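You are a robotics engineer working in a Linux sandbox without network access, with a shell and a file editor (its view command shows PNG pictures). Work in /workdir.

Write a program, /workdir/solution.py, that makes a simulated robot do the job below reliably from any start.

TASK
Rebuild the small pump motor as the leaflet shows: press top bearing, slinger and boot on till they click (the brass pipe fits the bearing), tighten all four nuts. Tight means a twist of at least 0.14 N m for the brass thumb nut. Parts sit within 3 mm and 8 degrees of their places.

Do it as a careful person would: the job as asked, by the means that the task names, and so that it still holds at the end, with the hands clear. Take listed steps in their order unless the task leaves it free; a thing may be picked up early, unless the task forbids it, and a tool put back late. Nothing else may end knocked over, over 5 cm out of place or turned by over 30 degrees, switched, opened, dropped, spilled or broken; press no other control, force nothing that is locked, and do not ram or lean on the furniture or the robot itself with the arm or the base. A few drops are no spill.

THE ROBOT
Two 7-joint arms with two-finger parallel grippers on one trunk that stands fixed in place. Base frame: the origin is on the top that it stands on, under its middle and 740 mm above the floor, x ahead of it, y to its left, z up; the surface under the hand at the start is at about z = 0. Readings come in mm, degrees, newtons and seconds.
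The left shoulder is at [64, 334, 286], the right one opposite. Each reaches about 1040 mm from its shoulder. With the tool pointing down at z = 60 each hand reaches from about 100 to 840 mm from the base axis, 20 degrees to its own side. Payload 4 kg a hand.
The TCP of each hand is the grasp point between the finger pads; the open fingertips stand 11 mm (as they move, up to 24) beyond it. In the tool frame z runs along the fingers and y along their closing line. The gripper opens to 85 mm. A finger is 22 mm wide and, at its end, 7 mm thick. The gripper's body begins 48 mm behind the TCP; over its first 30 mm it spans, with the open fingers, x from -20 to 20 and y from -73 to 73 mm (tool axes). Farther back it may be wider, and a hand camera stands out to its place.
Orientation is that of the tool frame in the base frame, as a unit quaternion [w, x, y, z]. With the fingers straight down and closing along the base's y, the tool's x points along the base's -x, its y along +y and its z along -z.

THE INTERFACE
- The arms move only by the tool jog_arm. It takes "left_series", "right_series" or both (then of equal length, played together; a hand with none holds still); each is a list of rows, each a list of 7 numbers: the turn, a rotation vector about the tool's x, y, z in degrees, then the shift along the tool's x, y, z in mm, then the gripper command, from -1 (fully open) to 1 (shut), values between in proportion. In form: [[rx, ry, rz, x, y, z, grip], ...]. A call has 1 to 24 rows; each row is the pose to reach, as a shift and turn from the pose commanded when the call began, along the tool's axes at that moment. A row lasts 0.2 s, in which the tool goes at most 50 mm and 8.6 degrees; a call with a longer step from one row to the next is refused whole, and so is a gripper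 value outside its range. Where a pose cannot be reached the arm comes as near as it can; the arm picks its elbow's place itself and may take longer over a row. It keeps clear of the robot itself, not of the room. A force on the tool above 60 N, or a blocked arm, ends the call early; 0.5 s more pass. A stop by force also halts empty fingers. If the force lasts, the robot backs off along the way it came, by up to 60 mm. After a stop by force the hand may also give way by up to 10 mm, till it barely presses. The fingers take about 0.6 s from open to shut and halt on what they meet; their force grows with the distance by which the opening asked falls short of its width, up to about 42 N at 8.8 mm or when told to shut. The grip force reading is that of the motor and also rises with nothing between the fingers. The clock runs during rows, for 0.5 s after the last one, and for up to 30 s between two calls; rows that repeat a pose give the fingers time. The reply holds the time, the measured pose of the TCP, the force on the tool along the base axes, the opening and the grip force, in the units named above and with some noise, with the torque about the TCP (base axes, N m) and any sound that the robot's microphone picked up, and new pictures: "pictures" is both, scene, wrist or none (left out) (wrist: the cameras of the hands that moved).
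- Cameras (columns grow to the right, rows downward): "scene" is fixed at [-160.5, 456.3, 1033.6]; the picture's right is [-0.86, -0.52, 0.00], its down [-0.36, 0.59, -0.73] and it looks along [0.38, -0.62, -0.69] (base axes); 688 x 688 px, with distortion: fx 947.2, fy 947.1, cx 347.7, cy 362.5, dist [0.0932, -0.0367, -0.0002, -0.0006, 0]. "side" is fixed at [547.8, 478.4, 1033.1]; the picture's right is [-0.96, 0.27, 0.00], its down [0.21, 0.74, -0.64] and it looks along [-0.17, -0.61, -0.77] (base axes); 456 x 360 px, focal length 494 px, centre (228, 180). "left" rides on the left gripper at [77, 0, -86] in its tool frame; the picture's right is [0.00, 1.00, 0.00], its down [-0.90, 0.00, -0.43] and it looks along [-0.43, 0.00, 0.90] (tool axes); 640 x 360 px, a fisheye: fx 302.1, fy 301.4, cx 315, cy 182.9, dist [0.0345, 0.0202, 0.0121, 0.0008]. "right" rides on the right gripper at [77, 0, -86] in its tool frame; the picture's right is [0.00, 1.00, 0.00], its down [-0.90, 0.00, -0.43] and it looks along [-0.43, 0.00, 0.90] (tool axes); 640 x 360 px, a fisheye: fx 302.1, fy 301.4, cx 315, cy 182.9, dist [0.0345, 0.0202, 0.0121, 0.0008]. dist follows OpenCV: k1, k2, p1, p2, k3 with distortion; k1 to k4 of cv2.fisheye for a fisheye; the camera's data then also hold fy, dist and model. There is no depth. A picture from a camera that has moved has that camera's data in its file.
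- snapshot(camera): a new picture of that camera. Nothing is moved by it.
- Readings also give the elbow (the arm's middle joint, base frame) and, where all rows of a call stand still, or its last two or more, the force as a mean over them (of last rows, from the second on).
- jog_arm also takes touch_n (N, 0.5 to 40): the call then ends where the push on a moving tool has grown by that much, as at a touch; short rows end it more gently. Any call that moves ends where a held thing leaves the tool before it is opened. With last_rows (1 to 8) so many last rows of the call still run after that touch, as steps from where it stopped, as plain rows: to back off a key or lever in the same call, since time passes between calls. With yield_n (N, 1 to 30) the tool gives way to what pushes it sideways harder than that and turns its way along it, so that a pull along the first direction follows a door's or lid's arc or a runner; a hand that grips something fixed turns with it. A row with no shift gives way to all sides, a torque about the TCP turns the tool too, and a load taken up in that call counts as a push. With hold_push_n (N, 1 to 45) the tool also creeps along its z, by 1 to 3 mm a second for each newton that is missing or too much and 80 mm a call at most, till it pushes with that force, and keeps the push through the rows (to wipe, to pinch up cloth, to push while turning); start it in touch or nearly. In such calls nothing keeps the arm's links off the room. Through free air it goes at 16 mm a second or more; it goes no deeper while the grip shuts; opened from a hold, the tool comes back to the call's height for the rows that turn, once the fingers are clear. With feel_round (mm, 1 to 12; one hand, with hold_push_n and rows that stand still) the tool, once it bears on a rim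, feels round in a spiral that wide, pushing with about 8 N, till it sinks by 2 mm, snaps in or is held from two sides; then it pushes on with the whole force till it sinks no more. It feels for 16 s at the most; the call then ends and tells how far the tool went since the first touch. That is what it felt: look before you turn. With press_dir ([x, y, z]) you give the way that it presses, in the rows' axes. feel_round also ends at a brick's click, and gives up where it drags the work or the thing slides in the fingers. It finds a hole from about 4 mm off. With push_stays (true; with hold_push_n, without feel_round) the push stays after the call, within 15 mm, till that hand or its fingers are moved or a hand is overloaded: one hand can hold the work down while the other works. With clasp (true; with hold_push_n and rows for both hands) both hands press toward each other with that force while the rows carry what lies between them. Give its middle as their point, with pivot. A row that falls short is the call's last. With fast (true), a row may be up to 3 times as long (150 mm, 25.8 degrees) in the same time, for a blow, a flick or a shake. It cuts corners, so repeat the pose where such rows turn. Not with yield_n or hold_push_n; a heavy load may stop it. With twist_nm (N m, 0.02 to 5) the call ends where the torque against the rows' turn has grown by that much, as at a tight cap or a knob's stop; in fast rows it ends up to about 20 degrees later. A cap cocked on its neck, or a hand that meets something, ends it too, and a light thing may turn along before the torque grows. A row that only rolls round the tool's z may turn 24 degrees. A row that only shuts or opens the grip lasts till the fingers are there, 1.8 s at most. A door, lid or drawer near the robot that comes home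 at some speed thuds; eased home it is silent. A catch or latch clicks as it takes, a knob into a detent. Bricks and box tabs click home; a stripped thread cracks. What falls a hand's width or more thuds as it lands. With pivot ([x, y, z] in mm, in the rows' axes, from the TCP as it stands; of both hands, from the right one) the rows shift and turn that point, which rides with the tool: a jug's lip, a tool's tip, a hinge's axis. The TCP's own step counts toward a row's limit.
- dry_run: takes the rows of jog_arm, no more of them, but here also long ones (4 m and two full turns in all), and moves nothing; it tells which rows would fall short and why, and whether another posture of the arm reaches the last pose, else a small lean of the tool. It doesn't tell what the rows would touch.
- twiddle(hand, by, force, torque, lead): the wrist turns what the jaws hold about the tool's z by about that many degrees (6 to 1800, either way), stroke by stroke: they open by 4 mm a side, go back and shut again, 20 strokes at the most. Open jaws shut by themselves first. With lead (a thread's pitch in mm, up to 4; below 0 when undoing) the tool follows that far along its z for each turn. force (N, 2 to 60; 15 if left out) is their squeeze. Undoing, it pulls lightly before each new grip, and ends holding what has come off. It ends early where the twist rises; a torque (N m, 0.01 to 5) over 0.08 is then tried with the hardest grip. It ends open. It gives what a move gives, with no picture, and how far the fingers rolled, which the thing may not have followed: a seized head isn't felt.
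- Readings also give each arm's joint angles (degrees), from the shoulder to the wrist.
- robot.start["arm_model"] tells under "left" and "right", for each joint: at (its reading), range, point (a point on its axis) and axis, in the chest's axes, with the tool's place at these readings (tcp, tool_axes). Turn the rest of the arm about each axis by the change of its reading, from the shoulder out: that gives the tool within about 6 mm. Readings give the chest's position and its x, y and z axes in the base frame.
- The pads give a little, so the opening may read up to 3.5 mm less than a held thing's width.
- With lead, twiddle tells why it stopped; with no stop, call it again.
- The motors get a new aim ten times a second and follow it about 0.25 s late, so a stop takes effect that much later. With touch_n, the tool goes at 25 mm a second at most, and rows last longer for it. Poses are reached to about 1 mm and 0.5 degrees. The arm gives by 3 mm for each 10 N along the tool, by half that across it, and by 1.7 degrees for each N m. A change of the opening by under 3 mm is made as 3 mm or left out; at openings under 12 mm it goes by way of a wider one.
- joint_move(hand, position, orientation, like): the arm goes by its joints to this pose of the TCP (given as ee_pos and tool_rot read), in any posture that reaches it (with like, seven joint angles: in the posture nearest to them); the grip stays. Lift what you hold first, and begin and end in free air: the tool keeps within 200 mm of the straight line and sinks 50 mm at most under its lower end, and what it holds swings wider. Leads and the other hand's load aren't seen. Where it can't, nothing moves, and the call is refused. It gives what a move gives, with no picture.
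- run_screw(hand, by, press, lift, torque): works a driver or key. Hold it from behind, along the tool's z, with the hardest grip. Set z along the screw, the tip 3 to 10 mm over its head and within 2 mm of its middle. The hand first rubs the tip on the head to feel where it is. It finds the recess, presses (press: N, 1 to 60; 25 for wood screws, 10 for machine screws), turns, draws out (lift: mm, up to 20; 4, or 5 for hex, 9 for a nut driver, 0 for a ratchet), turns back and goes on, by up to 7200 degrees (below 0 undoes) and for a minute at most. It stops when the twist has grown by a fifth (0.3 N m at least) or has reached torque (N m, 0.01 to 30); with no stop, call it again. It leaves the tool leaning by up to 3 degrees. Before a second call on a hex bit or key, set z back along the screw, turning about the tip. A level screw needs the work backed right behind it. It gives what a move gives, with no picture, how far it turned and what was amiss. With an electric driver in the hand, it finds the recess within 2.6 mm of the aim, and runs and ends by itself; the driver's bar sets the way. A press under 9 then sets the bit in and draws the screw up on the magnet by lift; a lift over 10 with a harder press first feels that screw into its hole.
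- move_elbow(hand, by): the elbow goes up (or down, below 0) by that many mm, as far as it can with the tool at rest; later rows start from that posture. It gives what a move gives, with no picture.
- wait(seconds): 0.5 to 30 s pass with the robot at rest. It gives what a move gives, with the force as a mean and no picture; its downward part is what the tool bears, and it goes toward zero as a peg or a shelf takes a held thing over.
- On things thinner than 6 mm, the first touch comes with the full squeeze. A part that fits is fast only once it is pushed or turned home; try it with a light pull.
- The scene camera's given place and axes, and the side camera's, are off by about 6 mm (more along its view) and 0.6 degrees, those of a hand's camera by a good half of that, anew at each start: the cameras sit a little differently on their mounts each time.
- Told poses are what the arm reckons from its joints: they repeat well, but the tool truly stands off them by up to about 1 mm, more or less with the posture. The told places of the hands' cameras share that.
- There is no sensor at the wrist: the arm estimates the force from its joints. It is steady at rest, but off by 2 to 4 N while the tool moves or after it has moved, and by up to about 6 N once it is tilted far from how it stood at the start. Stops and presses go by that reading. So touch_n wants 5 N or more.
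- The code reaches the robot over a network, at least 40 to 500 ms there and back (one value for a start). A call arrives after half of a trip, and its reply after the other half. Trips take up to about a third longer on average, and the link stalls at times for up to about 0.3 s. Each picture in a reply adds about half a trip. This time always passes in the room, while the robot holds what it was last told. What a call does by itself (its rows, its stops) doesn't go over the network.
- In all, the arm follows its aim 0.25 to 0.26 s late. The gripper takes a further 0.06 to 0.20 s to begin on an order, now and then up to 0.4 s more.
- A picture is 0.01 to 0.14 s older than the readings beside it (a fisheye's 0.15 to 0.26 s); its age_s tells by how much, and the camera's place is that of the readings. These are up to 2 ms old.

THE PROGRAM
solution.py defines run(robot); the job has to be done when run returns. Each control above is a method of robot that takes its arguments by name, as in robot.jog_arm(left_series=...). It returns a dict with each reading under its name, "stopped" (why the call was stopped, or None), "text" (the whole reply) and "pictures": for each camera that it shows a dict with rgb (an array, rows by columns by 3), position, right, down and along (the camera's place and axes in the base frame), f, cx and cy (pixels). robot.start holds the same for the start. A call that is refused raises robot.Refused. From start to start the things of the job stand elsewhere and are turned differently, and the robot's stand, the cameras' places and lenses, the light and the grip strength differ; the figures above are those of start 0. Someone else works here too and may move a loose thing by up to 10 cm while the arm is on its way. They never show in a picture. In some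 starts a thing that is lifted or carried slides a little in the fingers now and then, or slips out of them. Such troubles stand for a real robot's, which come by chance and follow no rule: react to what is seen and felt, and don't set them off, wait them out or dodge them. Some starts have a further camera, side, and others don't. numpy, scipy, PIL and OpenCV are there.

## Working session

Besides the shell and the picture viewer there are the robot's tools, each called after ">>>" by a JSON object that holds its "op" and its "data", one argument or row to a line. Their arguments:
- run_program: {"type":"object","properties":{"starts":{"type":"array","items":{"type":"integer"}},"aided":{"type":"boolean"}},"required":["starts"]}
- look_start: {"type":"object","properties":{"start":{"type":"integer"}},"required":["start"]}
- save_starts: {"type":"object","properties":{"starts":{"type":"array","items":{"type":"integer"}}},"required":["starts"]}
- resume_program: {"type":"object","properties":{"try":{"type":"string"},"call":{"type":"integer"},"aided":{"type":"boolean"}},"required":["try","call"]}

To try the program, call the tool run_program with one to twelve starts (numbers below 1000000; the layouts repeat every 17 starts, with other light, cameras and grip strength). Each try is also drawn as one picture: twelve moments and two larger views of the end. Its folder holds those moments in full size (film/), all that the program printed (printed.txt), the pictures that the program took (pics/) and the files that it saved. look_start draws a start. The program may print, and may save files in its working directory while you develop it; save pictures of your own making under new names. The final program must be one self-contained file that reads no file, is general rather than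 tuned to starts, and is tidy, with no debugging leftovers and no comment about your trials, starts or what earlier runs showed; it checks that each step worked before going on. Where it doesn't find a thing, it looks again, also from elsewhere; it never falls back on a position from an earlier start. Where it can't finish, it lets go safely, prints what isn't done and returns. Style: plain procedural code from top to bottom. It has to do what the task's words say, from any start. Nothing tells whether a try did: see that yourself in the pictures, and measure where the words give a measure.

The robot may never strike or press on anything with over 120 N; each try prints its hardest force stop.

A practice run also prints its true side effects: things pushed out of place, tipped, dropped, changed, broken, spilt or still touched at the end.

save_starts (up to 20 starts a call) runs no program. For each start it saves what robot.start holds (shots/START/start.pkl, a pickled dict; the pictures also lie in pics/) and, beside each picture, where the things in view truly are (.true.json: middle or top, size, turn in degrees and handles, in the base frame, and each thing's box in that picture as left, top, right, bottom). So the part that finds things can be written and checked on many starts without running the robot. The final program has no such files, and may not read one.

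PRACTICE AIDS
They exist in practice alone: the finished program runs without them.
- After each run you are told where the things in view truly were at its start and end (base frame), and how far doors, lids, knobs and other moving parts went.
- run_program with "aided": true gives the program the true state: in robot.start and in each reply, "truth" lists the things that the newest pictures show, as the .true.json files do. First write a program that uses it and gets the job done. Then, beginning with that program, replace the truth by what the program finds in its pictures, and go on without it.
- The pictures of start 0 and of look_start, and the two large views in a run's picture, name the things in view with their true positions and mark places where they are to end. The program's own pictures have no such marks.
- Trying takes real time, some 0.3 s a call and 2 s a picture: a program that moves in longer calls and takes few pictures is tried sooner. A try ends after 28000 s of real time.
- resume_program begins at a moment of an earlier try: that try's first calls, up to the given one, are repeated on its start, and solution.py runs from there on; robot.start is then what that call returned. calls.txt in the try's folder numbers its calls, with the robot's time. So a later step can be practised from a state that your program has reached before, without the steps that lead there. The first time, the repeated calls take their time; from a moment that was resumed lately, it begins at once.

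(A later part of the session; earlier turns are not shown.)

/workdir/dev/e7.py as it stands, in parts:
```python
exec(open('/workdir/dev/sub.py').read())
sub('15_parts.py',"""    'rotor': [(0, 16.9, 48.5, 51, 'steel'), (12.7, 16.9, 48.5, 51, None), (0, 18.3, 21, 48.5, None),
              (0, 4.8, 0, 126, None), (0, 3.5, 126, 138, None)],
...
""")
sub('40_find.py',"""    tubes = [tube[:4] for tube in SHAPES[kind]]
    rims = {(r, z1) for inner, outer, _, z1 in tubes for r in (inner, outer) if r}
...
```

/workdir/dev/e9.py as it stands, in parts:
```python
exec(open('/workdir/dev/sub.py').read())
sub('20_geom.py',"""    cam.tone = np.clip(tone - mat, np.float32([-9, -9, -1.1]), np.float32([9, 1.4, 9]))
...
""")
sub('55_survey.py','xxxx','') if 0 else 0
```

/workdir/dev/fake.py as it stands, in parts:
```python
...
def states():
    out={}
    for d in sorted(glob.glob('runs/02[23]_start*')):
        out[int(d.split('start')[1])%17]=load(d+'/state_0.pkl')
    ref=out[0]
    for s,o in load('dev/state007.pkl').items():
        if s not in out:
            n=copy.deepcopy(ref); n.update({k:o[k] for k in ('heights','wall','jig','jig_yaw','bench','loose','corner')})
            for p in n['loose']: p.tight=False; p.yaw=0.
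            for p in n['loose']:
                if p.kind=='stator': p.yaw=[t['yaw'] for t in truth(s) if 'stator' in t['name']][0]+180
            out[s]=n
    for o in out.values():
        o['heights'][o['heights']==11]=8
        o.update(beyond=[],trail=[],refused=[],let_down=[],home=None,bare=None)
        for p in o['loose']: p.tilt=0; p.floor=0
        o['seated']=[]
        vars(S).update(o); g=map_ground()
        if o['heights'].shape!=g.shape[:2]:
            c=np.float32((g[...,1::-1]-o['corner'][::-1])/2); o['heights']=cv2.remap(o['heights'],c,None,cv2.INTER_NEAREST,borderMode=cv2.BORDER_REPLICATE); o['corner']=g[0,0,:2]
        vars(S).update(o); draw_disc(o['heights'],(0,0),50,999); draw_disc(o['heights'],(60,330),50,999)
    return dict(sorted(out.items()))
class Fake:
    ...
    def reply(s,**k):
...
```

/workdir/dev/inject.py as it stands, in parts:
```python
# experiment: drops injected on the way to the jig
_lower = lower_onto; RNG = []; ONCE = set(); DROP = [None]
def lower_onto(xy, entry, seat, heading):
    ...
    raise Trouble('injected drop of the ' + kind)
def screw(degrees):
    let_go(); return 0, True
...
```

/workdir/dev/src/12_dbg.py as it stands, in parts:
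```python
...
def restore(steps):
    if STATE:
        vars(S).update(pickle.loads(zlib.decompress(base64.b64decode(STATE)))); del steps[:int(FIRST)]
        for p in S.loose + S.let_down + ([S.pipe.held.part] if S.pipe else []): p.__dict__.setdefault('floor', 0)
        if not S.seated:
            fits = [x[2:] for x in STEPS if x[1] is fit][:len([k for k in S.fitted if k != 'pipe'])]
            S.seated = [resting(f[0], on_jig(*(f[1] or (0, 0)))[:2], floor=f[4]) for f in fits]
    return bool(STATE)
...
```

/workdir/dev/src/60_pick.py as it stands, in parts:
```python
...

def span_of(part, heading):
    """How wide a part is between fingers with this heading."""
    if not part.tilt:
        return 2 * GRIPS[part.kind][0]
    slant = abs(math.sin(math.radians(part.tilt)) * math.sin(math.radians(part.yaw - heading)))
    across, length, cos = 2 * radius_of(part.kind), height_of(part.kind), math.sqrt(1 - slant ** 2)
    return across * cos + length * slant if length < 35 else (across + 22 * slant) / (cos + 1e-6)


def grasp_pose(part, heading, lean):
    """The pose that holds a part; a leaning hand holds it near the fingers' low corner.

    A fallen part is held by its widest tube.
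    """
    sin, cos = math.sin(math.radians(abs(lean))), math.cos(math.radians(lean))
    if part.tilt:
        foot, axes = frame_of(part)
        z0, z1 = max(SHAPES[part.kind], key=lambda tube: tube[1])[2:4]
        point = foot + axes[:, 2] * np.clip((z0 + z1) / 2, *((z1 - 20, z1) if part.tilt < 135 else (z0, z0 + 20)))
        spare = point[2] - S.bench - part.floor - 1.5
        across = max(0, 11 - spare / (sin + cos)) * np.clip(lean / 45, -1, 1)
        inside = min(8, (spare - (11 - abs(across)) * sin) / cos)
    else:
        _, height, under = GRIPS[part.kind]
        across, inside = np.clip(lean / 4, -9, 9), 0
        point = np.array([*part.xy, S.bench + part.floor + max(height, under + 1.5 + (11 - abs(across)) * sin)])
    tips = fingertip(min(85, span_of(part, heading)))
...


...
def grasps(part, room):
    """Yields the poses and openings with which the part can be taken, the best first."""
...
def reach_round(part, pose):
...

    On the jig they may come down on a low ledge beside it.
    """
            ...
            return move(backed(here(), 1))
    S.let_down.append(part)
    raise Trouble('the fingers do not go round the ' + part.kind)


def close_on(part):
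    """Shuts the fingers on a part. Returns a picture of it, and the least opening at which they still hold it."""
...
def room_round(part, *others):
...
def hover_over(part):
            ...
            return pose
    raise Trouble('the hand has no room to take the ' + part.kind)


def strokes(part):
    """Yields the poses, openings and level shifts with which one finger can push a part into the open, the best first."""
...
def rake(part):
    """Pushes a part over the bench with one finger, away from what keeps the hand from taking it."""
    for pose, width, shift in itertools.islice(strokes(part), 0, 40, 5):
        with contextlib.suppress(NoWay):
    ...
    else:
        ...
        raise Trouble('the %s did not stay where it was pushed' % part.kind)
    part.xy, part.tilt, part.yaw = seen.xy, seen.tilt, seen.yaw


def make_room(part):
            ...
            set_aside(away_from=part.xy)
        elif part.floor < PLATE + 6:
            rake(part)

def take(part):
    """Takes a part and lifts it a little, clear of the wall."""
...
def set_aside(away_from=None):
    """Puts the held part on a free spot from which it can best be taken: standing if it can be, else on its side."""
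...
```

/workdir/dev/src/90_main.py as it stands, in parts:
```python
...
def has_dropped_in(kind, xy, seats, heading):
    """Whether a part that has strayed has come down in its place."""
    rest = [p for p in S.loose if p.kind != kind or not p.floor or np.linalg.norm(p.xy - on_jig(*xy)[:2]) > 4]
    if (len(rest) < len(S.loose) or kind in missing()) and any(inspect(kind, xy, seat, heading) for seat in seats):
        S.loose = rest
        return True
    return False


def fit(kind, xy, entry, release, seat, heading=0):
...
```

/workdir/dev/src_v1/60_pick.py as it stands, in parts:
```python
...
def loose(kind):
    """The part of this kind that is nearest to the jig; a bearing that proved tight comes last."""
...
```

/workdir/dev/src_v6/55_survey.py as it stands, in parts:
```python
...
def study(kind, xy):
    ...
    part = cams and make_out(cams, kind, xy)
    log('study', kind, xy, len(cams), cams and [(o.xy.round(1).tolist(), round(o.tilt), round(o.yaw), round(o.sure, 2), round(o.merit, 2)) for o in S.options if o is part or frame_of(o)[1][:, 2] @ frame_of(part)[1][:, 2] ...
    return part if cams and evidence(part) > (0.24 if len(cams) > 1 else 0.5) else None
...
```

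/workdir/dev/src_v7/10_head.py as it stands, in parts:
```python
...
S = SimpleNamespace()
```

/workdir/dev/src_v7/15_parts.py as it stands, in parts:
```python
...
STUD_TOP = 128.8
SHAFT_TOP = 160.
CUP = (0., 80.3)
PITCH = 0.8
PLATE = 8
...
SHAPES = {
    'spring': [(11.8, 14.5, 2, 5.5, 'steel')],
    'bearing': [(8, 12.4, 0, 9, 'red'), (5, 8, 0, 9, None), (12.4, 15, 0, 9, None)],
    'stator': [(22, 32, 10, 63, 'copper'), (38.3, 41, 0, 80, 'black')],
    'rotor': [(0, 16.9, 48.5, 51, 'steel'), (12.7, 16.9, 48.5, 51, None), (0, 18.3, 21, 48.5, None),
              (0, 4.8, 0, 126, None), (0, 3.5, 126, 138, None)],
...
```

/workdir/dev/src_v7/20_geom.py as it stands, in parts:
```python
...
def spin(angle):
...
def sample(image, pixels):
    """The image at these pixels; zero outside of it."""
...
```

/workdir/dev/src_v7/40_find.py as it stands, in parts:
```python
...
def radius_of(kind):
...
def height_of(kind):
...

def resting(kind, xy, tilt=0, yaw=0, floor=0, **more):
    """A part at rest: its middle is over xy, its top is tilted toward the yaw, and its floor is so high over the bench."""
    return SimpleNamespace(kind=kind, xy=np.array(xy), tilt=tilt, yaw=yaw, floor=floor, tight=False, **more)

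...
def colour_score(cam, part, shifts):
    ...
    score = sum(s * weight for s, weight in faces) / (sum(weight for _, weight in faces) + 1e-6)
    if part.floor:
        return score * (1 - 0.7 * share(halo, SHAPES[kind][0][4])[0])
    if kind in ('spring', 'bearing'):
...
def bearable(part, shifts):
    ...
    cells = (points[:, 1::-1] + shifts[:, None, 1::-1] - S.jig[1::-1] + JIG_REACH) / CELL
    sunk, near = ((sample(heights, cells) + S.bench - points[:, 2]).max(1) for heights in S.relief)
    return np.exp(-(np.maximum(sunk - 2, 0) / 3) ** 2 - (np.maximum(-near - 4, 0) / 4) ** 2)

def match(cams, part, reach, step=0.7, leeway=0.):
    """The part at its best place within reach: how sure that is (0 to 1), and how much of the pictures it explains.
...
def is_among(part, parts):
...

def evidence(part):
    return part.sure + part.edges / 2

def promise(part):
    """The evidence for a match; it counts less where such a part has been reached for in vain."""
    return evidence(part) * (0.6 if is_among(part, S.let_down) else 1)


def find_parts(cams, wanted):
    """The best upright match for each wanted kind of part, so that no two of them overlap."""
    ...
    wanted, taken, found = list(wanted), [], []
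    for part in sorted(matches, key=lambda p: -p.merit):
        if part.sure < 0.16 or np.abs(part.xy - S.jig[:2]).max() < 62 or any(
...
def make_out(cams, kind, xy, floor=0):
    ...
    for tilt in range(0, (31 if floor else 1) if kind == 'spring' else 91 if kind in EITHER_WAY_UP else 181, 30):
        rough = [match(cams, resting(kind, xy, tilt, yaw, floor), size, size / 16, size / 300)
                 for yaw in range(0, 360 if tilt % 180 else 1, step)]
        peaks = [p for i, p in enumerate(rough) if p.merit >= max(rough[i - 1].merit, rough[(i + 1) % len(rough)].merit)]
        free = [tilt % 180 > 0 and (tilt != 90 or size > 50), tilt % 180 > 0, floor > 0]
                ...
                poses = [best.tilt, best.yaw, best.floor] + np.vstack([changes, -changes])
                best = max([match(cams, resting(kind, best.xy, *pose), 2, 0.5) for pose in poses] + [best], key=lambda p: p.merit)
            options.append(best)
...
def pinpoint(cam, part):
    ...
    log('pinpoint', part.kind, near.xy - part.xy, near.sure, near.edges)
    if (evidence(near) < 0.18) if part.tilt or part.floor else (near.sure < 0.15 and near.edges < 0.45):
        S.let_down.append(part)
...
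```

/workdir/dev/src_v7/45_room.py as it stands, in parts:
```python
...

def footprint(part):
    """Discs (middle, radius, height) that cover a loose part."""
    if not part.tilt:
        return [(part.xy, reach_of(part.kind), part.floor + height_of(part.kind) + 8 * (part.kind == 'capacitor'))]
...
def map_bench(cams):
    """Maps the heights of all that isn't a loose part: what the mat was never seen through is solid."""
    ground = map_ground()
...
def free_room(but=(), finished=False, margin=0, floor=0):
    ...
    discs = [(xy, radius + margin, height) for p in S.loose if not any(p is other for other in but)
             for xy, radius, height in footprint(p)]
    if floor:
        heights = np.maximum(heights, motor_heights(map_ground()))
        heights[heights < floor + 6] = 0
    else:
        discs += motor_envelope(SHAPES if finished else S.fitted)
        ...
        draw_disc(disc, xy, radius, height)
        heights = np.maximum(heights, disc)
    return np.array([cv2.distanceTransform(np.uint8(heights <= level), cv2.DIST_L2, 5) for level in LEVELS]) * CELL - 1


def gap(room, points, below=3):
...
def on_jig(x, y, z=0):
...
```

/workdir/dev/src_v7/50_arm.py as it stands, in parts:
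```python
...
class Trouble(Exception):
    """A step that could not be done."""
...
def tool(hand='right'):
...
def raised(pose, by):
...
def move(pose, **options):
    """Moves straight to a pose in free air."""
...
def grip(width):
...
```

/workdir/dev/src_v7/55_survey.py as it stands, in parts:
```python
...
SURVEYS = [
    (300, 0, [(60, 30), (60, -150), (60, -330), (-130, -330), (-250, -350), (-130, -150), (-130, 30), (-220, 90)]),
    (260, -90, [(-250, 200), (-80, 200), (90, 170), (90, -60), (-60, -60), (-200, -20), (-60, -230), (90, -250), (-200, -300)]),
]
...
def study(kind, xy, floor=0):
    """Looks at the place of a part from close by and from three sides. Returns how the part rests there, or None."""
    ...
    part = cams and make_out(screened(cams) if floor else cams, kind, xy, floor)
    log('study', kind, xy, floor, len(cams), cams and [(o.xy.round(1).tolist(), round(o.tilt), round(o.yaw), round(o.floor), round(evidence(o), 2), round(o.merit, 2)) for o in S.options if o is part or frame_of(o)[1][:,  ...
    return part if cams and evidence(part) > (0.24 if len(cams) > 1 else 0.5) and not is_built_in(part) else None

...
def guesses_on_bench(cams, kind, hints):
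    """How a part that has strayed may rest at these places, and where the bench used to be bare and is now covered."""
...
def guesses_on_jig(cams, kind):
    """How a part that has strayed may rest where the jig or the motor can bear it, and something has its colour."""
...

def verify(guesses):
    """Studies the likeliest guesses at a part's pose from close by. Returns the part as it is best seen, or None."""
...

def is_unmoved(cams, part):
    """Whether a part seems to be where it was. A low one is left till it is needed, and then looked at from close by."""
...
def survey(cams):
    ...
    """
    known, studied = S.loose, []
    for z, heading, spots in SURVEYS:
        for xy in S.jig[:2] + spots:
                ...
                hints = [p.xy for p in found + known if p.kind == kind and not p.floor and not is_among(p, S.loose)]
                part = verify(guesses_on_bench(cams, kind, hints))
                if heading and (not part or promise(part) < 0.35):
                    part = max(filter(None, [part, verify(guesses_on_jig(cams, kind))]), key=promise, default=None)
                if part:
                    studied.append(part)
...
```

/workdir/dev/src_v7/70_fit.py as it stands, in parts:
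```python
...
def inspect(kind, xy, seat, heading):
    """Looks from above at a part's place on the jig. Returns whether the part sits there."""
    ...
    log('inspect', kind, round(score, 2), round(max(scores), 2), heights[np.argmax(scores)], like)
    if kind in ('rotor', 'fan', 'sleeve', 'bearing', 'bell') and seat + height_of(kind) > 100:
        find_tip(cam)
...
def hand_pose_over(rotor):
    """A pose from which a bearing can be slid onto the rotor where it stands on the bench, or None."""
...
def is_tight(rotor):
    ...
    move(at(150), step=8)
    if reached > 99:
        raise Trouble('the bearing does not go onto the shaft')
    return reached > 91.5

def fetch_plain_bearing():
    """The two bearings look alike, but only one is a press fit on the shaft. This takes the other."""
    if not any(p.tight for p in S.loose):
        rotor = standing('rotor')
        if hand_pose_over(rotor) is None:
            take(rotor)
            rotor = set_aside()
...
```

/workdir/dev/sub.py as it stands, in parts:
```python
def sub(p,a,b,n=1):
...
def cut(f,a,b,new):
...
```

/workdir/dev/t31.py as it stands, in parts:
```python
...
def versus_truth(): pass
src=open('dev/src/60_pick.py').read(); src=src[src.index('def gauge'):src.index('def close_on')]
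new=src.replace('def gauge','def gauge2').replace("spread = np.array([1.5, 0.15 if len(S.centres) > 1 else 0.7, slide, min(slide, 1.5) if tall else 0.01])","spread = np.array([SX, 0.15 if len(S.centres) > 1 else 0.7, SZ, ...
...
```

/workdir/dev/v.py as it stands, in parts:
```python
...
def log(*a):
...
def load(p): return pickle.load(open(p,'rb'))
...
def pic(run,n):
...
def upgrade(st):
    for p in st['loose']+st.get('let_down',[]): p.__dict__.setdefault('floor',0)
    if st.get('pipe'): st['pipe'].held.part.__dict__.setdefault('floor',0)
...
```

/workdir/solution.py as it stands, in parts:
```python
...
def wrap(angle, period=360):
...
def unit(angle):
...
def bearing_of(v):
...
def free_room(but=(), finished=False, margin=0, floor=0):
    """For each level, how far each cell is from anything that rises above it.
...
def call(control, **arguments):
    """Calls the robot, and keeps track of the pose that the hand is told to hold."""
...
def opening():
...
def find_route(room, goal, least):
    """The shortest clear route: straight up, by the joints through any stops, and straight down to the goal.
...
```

View /workdir/v/a.png

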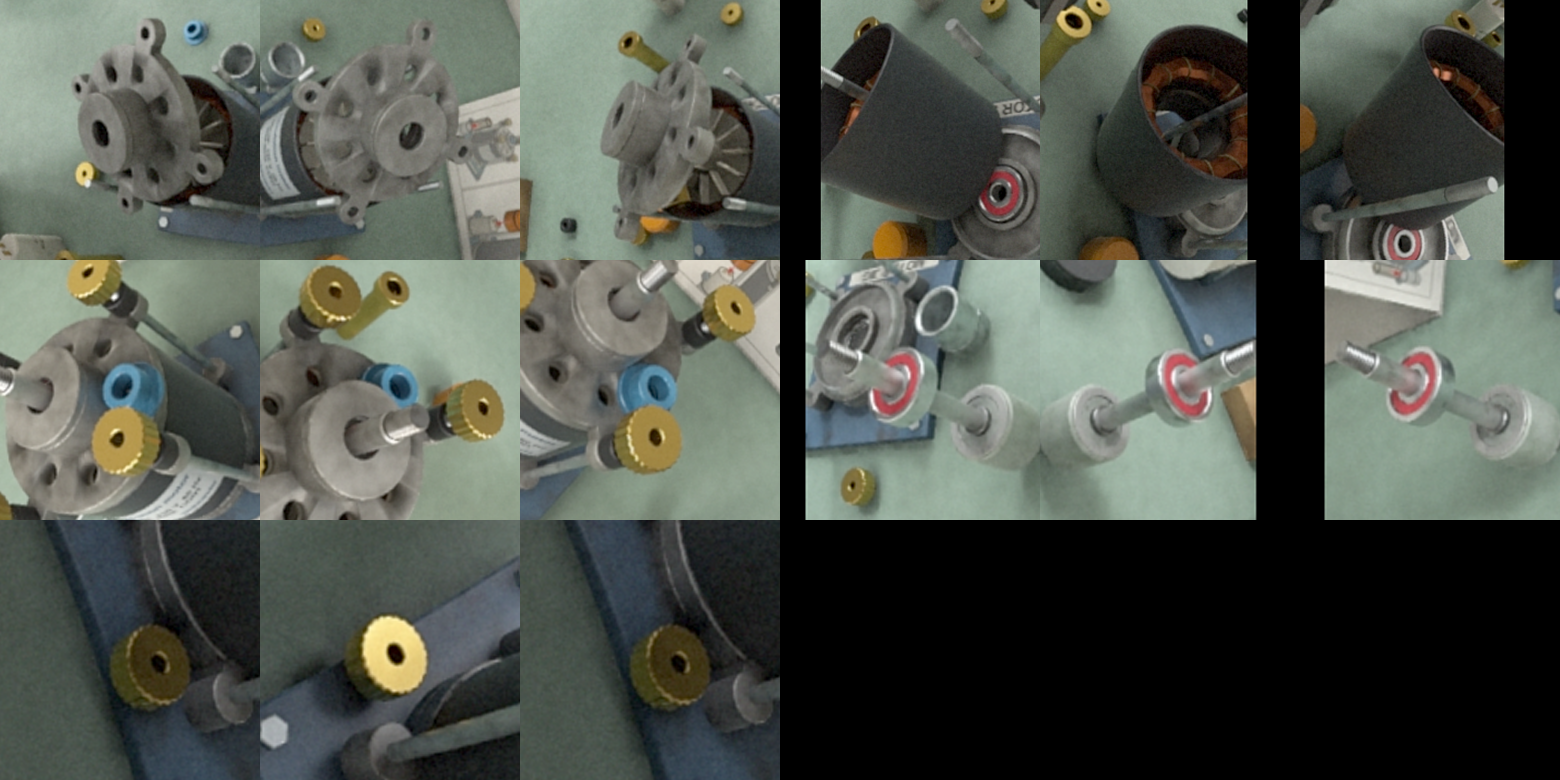

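```bash
cd /workdir; export OMP_NUM_THREADS=1; cat > /tmp/e.py <<'EOF'
exec(open('/workdir/dev/sub.py').read())
# merit-based search
cut('40_find.py','def evidence(part):','def find_parts','''def promise(part):
    """The merit of a match; it counts less where such a part has been reached for in vain."""
    return part.merit * (0.5 if is_among(part, S.let_down) else 1)


''')
sub('40_find.py',"if (evidence(near) < 0.18) if part.tilt or part.floor else","if (near.sure + near.edges / 2 < 0.18) if part.tilt or part.floor else")
sub('55_survey.py',"round(evidence(o), 2), round(o.merit, 2))","round(o.sure, 2), round(o.merit, 2))")
sub('55_survey.py',"evidence(part) > (0.24 if len(cams) > 1 else 0.5)","part.merit > (0.75 if len(cams) > 1 else 1.2)")
cut('55_survey.py','def verify(guesses):','def is_unmoved','''def best_of(parts):
    return max(parts, key=promise, default=None)


def is_certain(part):
    return part is not None and promise(part) > 2


def verify(guesses, tried, seen):
    """Studies the likeliest new guesses at a part's pose from close by, until what has been seen holds a certain one."""
    guesses = sorted((p for p in guesses if promise(p) > 0.4 and not is_among(p, tried)), key=promise, reverse=True)
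    log('search', [(g.kind[:3], g.xy.round().tolist(), round(g.tilt), round(g.floor), round(g.sure, 2), round(g.merit, 2)) for g in guesses])
    for guess in guesses[:3]:
        if not is_certain(best_of(seen)) and not is_among(guess, tried):
            tried.append(guess)
            seen += filter(None, [study(guess.kind, guess.xy, guess.floor)])


def threaded_bearing():
    """The bearing that has slipped onto the shaft of the rotor as it stands on the bench, or None."""
    for rotor in S.loose:
        if rotor.kind == 'rotor' and not rotor.tilt and not rotor.floor:
            xy = (rotor.xy - S.jig[:2]) @ spin(S.jig_yaw)[:2, :2]
            for floor in (BEARING_SEAT, 51):
                pose = hand_pose_over(rotor)
                if pose is not None and inspect('bearing', xy, floor, pose[3]):
                    part = resting('bearing', rotor.xy, floor=floor)
                    part.tight = floor == BEARING_SEAT
                    return part
    return None


def search(cams, kind, hints, notes, thorough):
    """Looks for a part that has strayed. Returns it if it is certain, or after a thorough search if it is likely."""
    tried, seen = notes.setdefault(kind, ([], []))
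    seen[:] = [p for p in seen if not is_among(p, S.loose)]
    verify(guesses_on_bench(cams, kind, hints), tried, seen)
    if not is_certain(best_of(seen)):
        threaded = kind == 'bearing' and not thorough and threaded_bearing()
        if threaded:
            return threaded
        verify(guesses_on_jig(cams, kind), tried, seen)
    return best_of(seen) if thorough or is_certain(best_of(seen)) else None


''')
sub('55_survey.py',"    known, studied = S.loose, []\n","    known, studied, notes = S.loose, [], {}\n")
sub('55_survey.py',"""                part = verify(guesses_on_bench(cams, kind, hints))
                if heading and (not part or promise(part) < 0.35):
                    part = max(filter(None, [part, verify(guesses_on_jig(cams, kind))]), key=promise, default=None)
""","""                part = search(cams, kind, hints, notes, thorough=heading != 0)
""")
sub('15_parts.py',"SHAFT_TOP = 160.\n","SHAFT_TOP = 160.\nBEARING_SEAT = 95\n")
# finer shapes on a floor
sub('45_room.py','''def footprint(part):
    """Discs (middle, radius, height) that cover a loose part."""
    if not part.tilt:''','''def footprint(part, closely=False):
    """Discs (middle, radius, height) that cover a loose part."""
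    if not part.tilt and not closely:''')
sub('45_room.py',"for xy, radius, height in footprint(p)]","for xy, radius, height in footprint(p, floor > PLATE)]")
sub('45_room.py',"        heights[heights < floor + 6] = 0\n","")
sub('45_room.py',"""        heights = np.maximum(heights, disc)
""","""        heights = np.maximum(heights, disc)
    if floor:
        heights[heights < floor + 6] = 0
""")
sub('40_find.py','''    sunk, near = ((sample(heights, cells) + S.bench - points[:, 2]).max(1) for heights in S.relief)
''','''    sunk, near = (sample(heights, cells) + S.bench - points[:, 2] for heights in S.relief)
    sunk, near = np.sort(sunk, 1)[:, -1 - len(points) // 40], near.max(1)
''')
sub('40_find.py',"""    if part.floor:
        whole""","""    if part.floor and np.linalg.norm(part.xy - S.jig[:2]) < 120:
        whole""")
sub('40_find.py',"""        rough = [match(cams, resting(kind, xy, tilt, yaw, floor), size, size / 16, size / 300)
                 for yaw in range(0, 360 if tilt % 180 else 1, step)]
""","""        floors = {floor, max(floor - radius_of(kind) / 2, min(floor, PLATE))} if tilt in (30, 150) else {floor}
        rough = [max((match(cams, resting(kind, xy, tilt, yaw, z), size, size / 16, size / 300) for z in floors), key=merit_of)
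                 for yaw in range(0, 360 if tilt % 180 else 1, step)]
""")
sub('40_find.py',"def promise(part):","def merit_of(part):\n    return part.merit\n\n\ndef promise(part):")
sub('40_find.py',"key=lambda p: p.merit)","key=merit_of)",0)
sub('40_find.py',"key=lambda p: -p.merit)","key=merit_of, reverse=True)",0)
sub('70_fit.py',"""that isn't""","",0) if False else None
sub('70_fit.py','''This takes the other."""
''','''This takes the other."""
    for part in [p for p in S.loose if p.kind == 'bearing' and p.floor]:
        take(part)
        set_aside()
''')
sub('70_fit.py',"if kind in ('rotor', 'fan', 'sleeve', 'bearing', 'bell') and seat + height_of(kind) > 100:","if kind == 'rotor' or kind in ('fan', 'sleeve', 'bearing', 'bell') and 'rotor' in S.fitted:")
sub('70_fit.py',"    if reached > 99:","    if reached > BEARING_SEAT + 4:")
sub('70_fit.py',"return reached > 91.5","return reached > BEARING_SEAT - 3.5")
# tilted bell by its hub
sub('60_pick.py','''def span_of(part, heading):''','''def handle_of(part):
    """The radius and the ends of the stretch by which a fallen part is held: its widest tube, but the bell's hub."""
    return (20, 24, 32) if part.kind == 'bell' and part.tilt < 90 else max(tube[1:4] for tube in SHAPES[part.kind])


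def span_of(part, heading):''')
sub('60_pick.py',"across, length, cos = 2 * radius_of(part.kind),","across, length, cos = 2 * handle_of(part)[0],")
sub('60_pick.py',"""near the fingers' low corner.

    A fallen part is held by its widest tube.
    \"\"\"""","""near the fingers' low corner.\"\"\"""")
sub('60_pick.py',"z0, z1 = max(SHAPES[part.kind], key=lambda tube: tube[1])[2:4]","z0, z1 = handle_of(part)[1:]")
EOF
python3 /tmp/e.py; grep -n "evidence" dev/src/*; grep -n "LANDED" runs/028*/log.txt | cut -c1-150
cat > dev/t62.py <<'EOF'
# replay of the search: t62.py RUN STEP KIND FIRSTPIC LASTPIC
exec(open('dev/v.py').read())
run,step,kind,a,b=sys.argv[1:6]
st=load(f'runs/{run}/state_{step}.pkl'); st['let_down']=[]; upgrade(st)
cams=[pic(run,n) for n in range(int(a),int(b)+1)]; cams=[c for c in cams if c.tcp[2]>255 and abs(c.tool[2,2])>.99]
t=time.time(); S.loose.remove(min((p for p in S.loose if p.kind==kind),key=lambda p:(p.tight,np.linalg.norm(p.xy-S.jig[:2]))))
for n in (8,len(cams)) if len(cams)>10 else (len(cams),):
    g=guesses_on_jig(cams[:n],kind)
    print(run,kind,n,'%.0fs'%(time.time()-t),[((p.xy-S.jig[:2]).round().tolist(),round(p.tilt),round(p.floor),round(float(p.merit),2)) for p in sorted(g,key=promise)[::-1]],flush=True)
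EOF
for s in 1 4 10; do echo "-- $s"; grep -A60 "INJECT" runs/033_start$s/log.txt | grep "INJECT\|picture" | awk '/INJECT/{printf "\n%s %s %s: ", $1,$4,$0~/x/?"":"" ; next}{printf "%s ", $(NF-1)}'; done
```

```text
runs/028_start11/log.txt:199:[105 212/327] LANDED bearing [-103.  111.    5.] tilt 0 yaw 96.0 [0.0, 9.0]
runs/028_start11/log.txt:395:[200 435/611] LANDED rotor [ -24. -145.   18.] tilt 90 yaw 131.0 [-6.0, 43.0]
runs/028_start13/log.txt:1113:[592 1299/2121] LANDED bell [ -42. -133.   16.] tilt 180 yaw 22.0 [0.0, 32.0]
runs/028_start16/log.txt:243:[130 299/430] LANDED bearing [  -1. -137.    5.] tilt 0 yaw -118.0 [0.0, 9.0]
runs/028_start16/log.txt:1336:[703 1578/2423] LANDED nut [-34. -36. 131.] tilt 0 yaw 12.0 [125.0, 138.0]
runs/028_start7/log.txt:252:[130 294/424] LANDED rotor [  5. -91.  21.] tilt 86 yaw 25.0 [-9.0, 52.0]
-- 1

[128 rotor : 35 36 37 38 39 40 41 42 43 44 45 
[294 bell : 74 75 76 77 78 79 80 81 82 83 84 85 
[450 spacer : 111 112 113 114 115 116 117 118 119 120 121 
[502 nut : 127 128 129 130 131 132 133 134 135 136 137 
[555 nut : 143 144 145 146 147 148 149 150 151 152 153 
[695 nut : 178 179 180 181 182 183 184 185 186 187 188 
[805 slinger : 206 207 208 209 210 211 212 213 214 215 216 217 -- 4

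[34 spring : 14 15 16 17 18 19 20 21 22 23 24 
[180 stator : 48 49 50 51 52 53 54 55 56 57 58 
[388 sleeve : 109 110 111 112 113 114 115 116 117 118 119 120 
[579 bearing : 171 172 173 174 175 176 177 178 179 180 181 182 
[667 bell : 193 194 195 196 197 198 199 200 201 202 203 204 205 206 -- 10

[88 bearing : 30 31 32 33 34 35 36 37 38 39 40 41 
[323 sleeve : 99 100 101 102 103 104 105 106 107 108 109 
[384 bearing : 117 118 119 120 121 122 123 124 125 126 127 128 
[490 pipe : 152 153 154 155 156 157 158 159 160 161 162 
[718 spacer : 208 209 210 211 212 213 214 215 216 217 218 219 
[872 nut : 257 258 259 260 261 262 263 264 265 
```

```bash
cd /workdir; export OMP_NUM_THREADS=1; (python3 dev/t62.py 033_start1 21 slinger 206 213; python3 dev/t62.py 033_start4 3 stator 48 55;  python3 dev/t62.py 033_start4 6 sleeve 109 116; python3 dev/t62.py 033_start10 17 nut 257 264 ) > /tmp/a.txt 2>&1 & (python3 dev/t62.py 033_start4 11 bell 193 206;  python3 dev/t62.py 033_start10 2 bearing 30 36; python3 dev/t62.py 033_start10 7 bearing 117 124; python3 dev/t62.py 033_start10 14 spacer 208 231) > /tmp/b.txt 2>&1; wait; cat /tmp/a.txt /tmp/b.txt
```

```text
033_start1 slinger 7 45s [([-8.0, -32.0], 0, 111, 3.38), ([-2.0, -29.0], 0, 123, 1.38), ([-44.0, 55.0], 90, 12, 1.03), ([58.0, 50.0], 0, 6, 0.73)]
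033_start4 stator 7 142s [([-33.0, -47.0], 22, 8, 3.2), ([-32.0, -48.0], 25, 8, 2.81), ([-33.0, -47.0], 26, 8, 2.74), ([30.0, -6.0], 90, 126, 0.72)]
033_start4 sleeve 7 17s [([22.0, 2.0], 0, 96, 1.65), ([-59.0, -38.0], 90, 6, 0.85), ([18.0, -15.0], 28, 99, 0.55), ([-12.0, -16.0], 90, 96, 0.51)]
Traceback (most recent call last):
  File "/workdir/dev/t62.py", line 6, in <module>
    t=time.time(); S.loose.remove(min((p for p in S.loose if p.kind==kind),key=lambda p:(p.tight,np.linalg.norm(p.xy-S.jig[:2]))))
                   ~~~~~~~~~~~~~~^^^^^^^^^^^^^^^^^^^^^^^^^^^^^^^^^^^^^^^^^^^^^^^^^^^^^^^^^^^^^^^^^^^^^^^^^^^^^^^^^^^^^^^^^^^^^^^^^
ValueError: The truth value of an array with more than one element is ambiguous. Use a.any() or a.all()
033_start4 bell 8 77s [([-3.0, -4.0], 30, 106, 1.97), ([-3.0, -4.0], 30, 106, 1.96), ([-3.0, -4.0], 30, 106, 1.95), ([-16.0, 21.0], 90, 99, 0.94)]
033_start4 bell 14 158s [([-3.0, -4.0], 30, 105, 2.08), ([-3.0, -5.0], 30, 106, 2.06), ([-5.0, -3.0], 36, 102, 1.48), ([-4.0, -0.0], 35, 97, 1.3)]
033_start10 bearing 7 25s [([6.0, -12.0], 0, 30, 4.39), ([2.0, -12.0], 23, 20, 3.36), ([2.0, 78.0], 0, 32, 0.76), ([39.0, -49.0], 64, 124, 0.47)]
033_start10 bearing 7 27s [([23.0, 12.0], 0, 97, 4.95), ([27.0, 14.0], 30, 101, 2.65), ([36.0, 16.0], 23, 124, 1.1), ([0.0, 62.0], 90, 26, 0.56)]
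033_start10 spacer 8 15s [([-63.0, 10.0], 0, 11, 1.68), ([2.0, 0.0], 90, 128, 1.17), ([41.0, 25.0], 90, 124, 1.0), ([-28.0, 2.0], 0, 110, 0.78)]
033_start10 spacer 15 40s [([-64.0, 10.0], 0, 8, 2.68), ([-4.0, 77.0], 67, 31, 1.47), ([6.0, 27.0], 60, 111, 1.11), ([-1.0, -1.0], 90, 129, 1.03)]
```

```bash
cd /workdir; export OMP_NUM_THREADS=1; grep "TRUTH brass shaft" runs/033_start4/log.txt | cut -c1-150; cat > /tmp/e.py <<'EOF'
exec(open('/workdir/dev/sub.py').read())
cut('55_survey.py','def threaded_bearing():','def is_unmoved','''def threaded_bearing():
    """The bearing that has slipped onto the shaft of the rotor as it stands on the bench, or None."""
    rotor = next((p for p in S.loose if p.kind == 'rotor' and not p.tilt and not p.floor), None)
    pose = hand_pose_over(rotor) if rotor else None
    if pose is not None:
        grip(45)
        for floor in (BEARING_SEAT, 51):
            if inspect('bearing', (rotor.xy - S.jig[:2]) @ spin(S.jig_yaw)[:2, :2], floor, pose[3]):
                return resting('bearing', rotor.xy, floor=floor, tight=floor == BEARING_SEAT)
    return None


def search(cams, kind, hints, notes, last):
    """Looks for a part that has strayed. Returns it if it is certain; the last search also takes a doubtful one."""
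    tried, seen = notes.setdefault(kind, ([], []))
    seen[:] = [p for p in seen if not is_among(p, S.loose)]
    verify(guesses_on_bench(cams, kind, hints), tried, seen)
    if not is_certain(best_of(seen)):
        with contextlib.suppress(NoWay):
            threaded = kind == 'bearing' and threaded_bearing()
            if threaded:
                return threaded
        verify(guesses_on_jig(cams, kind), tried, seen)
    for part in seen:
        part.doubtful = not is_certain(part)
    return best_of([part for part in seen if last or not part.doubtful])


''')
sub('55_survey.py',"thorough=heading != 0","last=spots is SURVEYS[-1][2]")
sub('40_find.py',"    return SimpleNamespace(kind=kind, xy=np.array(xy), tilt=tilt, yaw=yaw, floor=floor, tight=False, **more)",
"    return SimpleNamespace(kind=kind, xy=np.array(xy), tilt=tilt, yaw=yaw, floor=floor, tight=tight, doubtful=False, **more)")
sub('40_find.py',"floor=0, **more):","floor=0, tight=False, **more):")
sub('90_main.py',"    rest = [p for p in S.loose if p.kind != kind or not p.floor or np.linalg.norm(p.xy - on_jig(*xy)[:2]) > 4]\n",
"""    rest = [p for p in S.loose
            if p.kind != kind or not (p.doubtful or p.floor and np.linalg.norm(p.xy - on_jig(*xy)[:2]) < 4)]
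""")
sub('60_pick.py',"""    raise Trouble('the hand has no room to take the ' + part.kind)


def strokes""","""    S.let_down.append(part)
    raise Trouble('the hand has no room to take the ' + part.kind)


def strokes""")
sub('60_pick.py',"""    else:
        raise Trouble('the hand has no room to take the ' + part.kind)
    move(raised(pose, 60), hold=3)""","""    else:
        return False
    move(raised(pose, 60), hold=3)""")
sub('60_pick.py',"""seen.xy, seen.tilt, seen.yaw
""","""seen.xy, seen.tilt, seen.yaw
    return True
""")
sub('60_pick.py',"from taking it.\"\"\"\n    for pose, width, shift in itertools.islice","from taking it. Returns whether it could.\"\"\"\n    for pose, width, shift in itertools.islice")
sub('60_pick.py',"""        elif part.floor < PLATE + 6:
            rake(part)""","""        elif part.floor > PLATE + 6 or not rake(part):
            return""")
sub('12_dbg.py',"p.__dict__.setdefault('floor', 0)","p.__dict__.setdefault('floor', 0); p.__dict__.setdefault('doubtful', False)")
EOF
python3 /tmp/e.py; sed -i "s/p.tilt=0; p.floor=0/p.tilt=0; p.floor=0; p.doubtful=False/" dev/fake.py; sed -i "s/: p.__dict__.setdefault('floor',0)/: p.__dict__.setdefault('floor',0); p.__dict__.setdefault('doubtful',False)/" dev/v.py
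cat > /tmp/t.py <<'EOF'
exec(open('dev/v.py').read())
def first(p):
    g=next(grasps(p,room_round(p)),None); return g and (g[0].round(1).tolist(),round(g[1]))
upgrade(load('runs/033_start14/state_2.pkl')); S.beyond=[]
r=[p for p in S.loose if p.kind=='rotor'][0]; r.xy=np.array([405.,-144])
for f in (95,51):
    p=resting('bearing',r.xy,floor=f); S.loose.append(p); print(f,first(p)); S.loose.pop()
upgrade(load('runs/033_start4/state_11.pkl')); S.beyond=[]; S.loose=[p for p in S.loose if p.kind!='bell']
for yaw in range(0,360,60):
    p=resting('bell',S.jig[:2]+[-3,-4],30,yaw,106); S.loose.append(p); print(yaw,first(p)); S.loose.pop()
upgrade(load('runs/033_start4/state_6.pkl')); S.beyond=[]; S.loose=[p for p in S.loose if p.kind!='sleeve']
for xy in ((22,2),(26,-14),(18,0),(0,30)):
  for tilt in (0,90):
    p=resting('sleeve',S.jig[:2]+xy,tilt,0,96); S.loose.append(p); print(xy,tilt,first(p)); S.loose.pop()
EOF
python3 /tmp/t.py; python3 dev/fake.py 3 14
```

```text
[378 1081/1954]     TRUTH brass shaft sleeve [501.0, -46.0, 6.0] yaw -108.0 tilt 0 [0.0, 12.0]
[388 1105/1987]     TRUTH brass shaft sleeve [402.0, -230.0, 102.0] yaw -78.0 tilt 89 [92.0, 112.0]
[632 1714/2841]     TRUTH brass shaft sleeve [403.0, -234.0, 102.0] yaw 113.0 tilt 89 [93.0, 111.0]
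[633 1716/2849]     TRUTH brass shaft sleeve [405.0, -241.0, 102.0] yaw 108.0 tilt 88 [91.0, 113.0]
[667 1770/2969]     TRUTH brass shaft sleeve [406.0, -246.0, 102.0] yaw 106.0 tilt 89 [91.0, 112.0]
95 ([405.0, -144.0, 122.6, 0.0, 0.0], 42)
51 ([413.3, -144.0, 78.8, 0.0, 40.0], 42)
0 ([387.3, -235.2, 169.6, 0.0, 15.0], 52)
60 ([382.4, -226.8, 169.6, 60.0, 15.0], 52)
120 ([372.6, -226.8, 169.6, 300.0, -15.0], 52)
180 ([367.7, -235.2, 169.6, 360.0, -15.0], 52)
240 ([372.6, -243.7, 169.6, 420.0, -15.0], 52)
300 ([382.4, -243.7, 169.6, 300.0, 15.0], 52)
(22, 2) 0 ([403.4, -229.2, 123.4, 0.0, 5.0], 22)
(22, 2) 90 ([403.6, -229.3, 122.8, 355.0, 5.0], 29)
(26, -14) 0 ([406.5, -245.2, 123.4, 340.0, 0.0], 28)
(26, -14) 90 ([405.5, -244.9, 122.7, 340.0, -5.0], 25)
(18, 0) 0 ([401.2, -231.2, 123.9, 0.0, 15.0], 22)
(18, 0) 90 ([406.4, -231.2, 123.8, 0.0, 35.0], 28)
(0, 30) 0 ([380.3, -202.1, 123.4, 80.0, -5.0], 22)
(0, 30) 90 ([380.5, -202.3, 122.8, 90.0, -5.0], 18)
3 OK t 1035 calls 530 jm 65 pics 111 cpu 34 noroute 8 via 0 2:bearing(0) 2:bearing(14) 3:stator(20) 19:nut(-10) 23:capacitor(5) 24:boot(20) [(3, [203.0, -321.0, 69.0], [24.0, 24.0, 3.0, 145.0, 15.0, 29.0, 12.0], np.float64(0.3), np.float64(0.0)), (3, [203.0, -321.0, 69.0], [24.0, 24.0, 3.0, 145.0, 15.0, 29.0, 12.0], np.float64(0.3), np.float64(0.0))]
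14 OK t 1209 calls 622 jm 80 pics 128 cpu 45 noroute 4 via 4 2:rotor(10) 2:bearing(-5) 6:sleeve(20) 7:bearing(20) 12:spacer(14) 16:nut(14) 17:nut(10) 18:nut(25) 19:nut(29) 21:slinger(14) 23:capacitor(25) 24:boot(-40) []
```

```bash
cd /workdir; python3 - <<'EOF'
s=open('dev/inject.py').read()
i=s.index('_lower = lower_onto'); j=s.index('def screw')
s=s[:i]+'''_travel = travel; RNG = []; ONCE = Counter(); DROP = [None]
def travel(goal, width=None):
    if not RNG: RNG.append(np.random.default_rng(int(abs(S.mount[0]) * 1e4) + 11))
    if S.reply['time_s'] > 2250: raise Done
    if not S.held: return _travel(goal, width)
    rng = RNG[0]; kind = S.held.kind; key = len(S.fitted)
    rotor = any(p.kind == 'rotor' and np.linalg.norm(p.xy - goal[:2]) < 15 for p in S.loose)
    if ONCE[key] >= 1 + rotor or rng.random() > (0.7 if rotor else {'stator': 0.25, 'spring': 0.3, 'nut': 0.3, 'spacer': 0.3, 'bearing': 0.15, 'rotor': 0.5}.get(kind, 0.4)):
        return _travel(goal, width)
    route = next(filter(None, (find_route(free_room(margin=m), goal, l) for m, l in ((100, 15), (0, 15), (0, 6)))), None)
    if not route: return _travel(goal, width)
    ONCE[key] += 1 + rotor
    a, b = route[0][0], route[-2][0]; t = min(1, rng.uniform(0.1, 1.15)) if not rotor else 1
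    p = a + t * np.r_[(b - a)[:3], wrap((b - a)[3]), (b - a)[4]]
    if t == 1: p = goal
    d = np.r_[unit(bearing_of(b[:2] - a[:2])), 0, 0, 0]; speed = 0.3 + 18 * abs(math.sin(math.pi * t)) ** 0.7
    try: _travel(p - speed * d)
    except NoWay: return _travel(goal, width)
    w = min(85, opening() + 10); S.held = None; S.width = w
    rows = [[0, 0, 0, *((d[:3] * speed * (i + 1)) @ S.aim_axes).tolist(), (1. if i < 1 else float(1 - w / 42.5))] for i in range(3)]
    call('jog_arm', right_series=rows + rows[-1:] * 6, pictures='none')
    log('INJECT', kind, 'at', (p[:2] - S.jig[:2]).round(), 'z', round(p[2]), 't', t, 'fitted', len(S.fitted), 'over rotor' * rotor)
    DROP[0] = kind
    raise Trouble('injected drop of the ' + kind)
'''+s[j:]
open('dev/inject2.py','w').write(s)
EOF
cp -r dev/src dev/src_v8; python3 dev/build.py; cat dev/inject2.py >> solution.py; python3 -c "import ast;ast.parse(open('solution.py').read())"
```

```text
2185 lines
```

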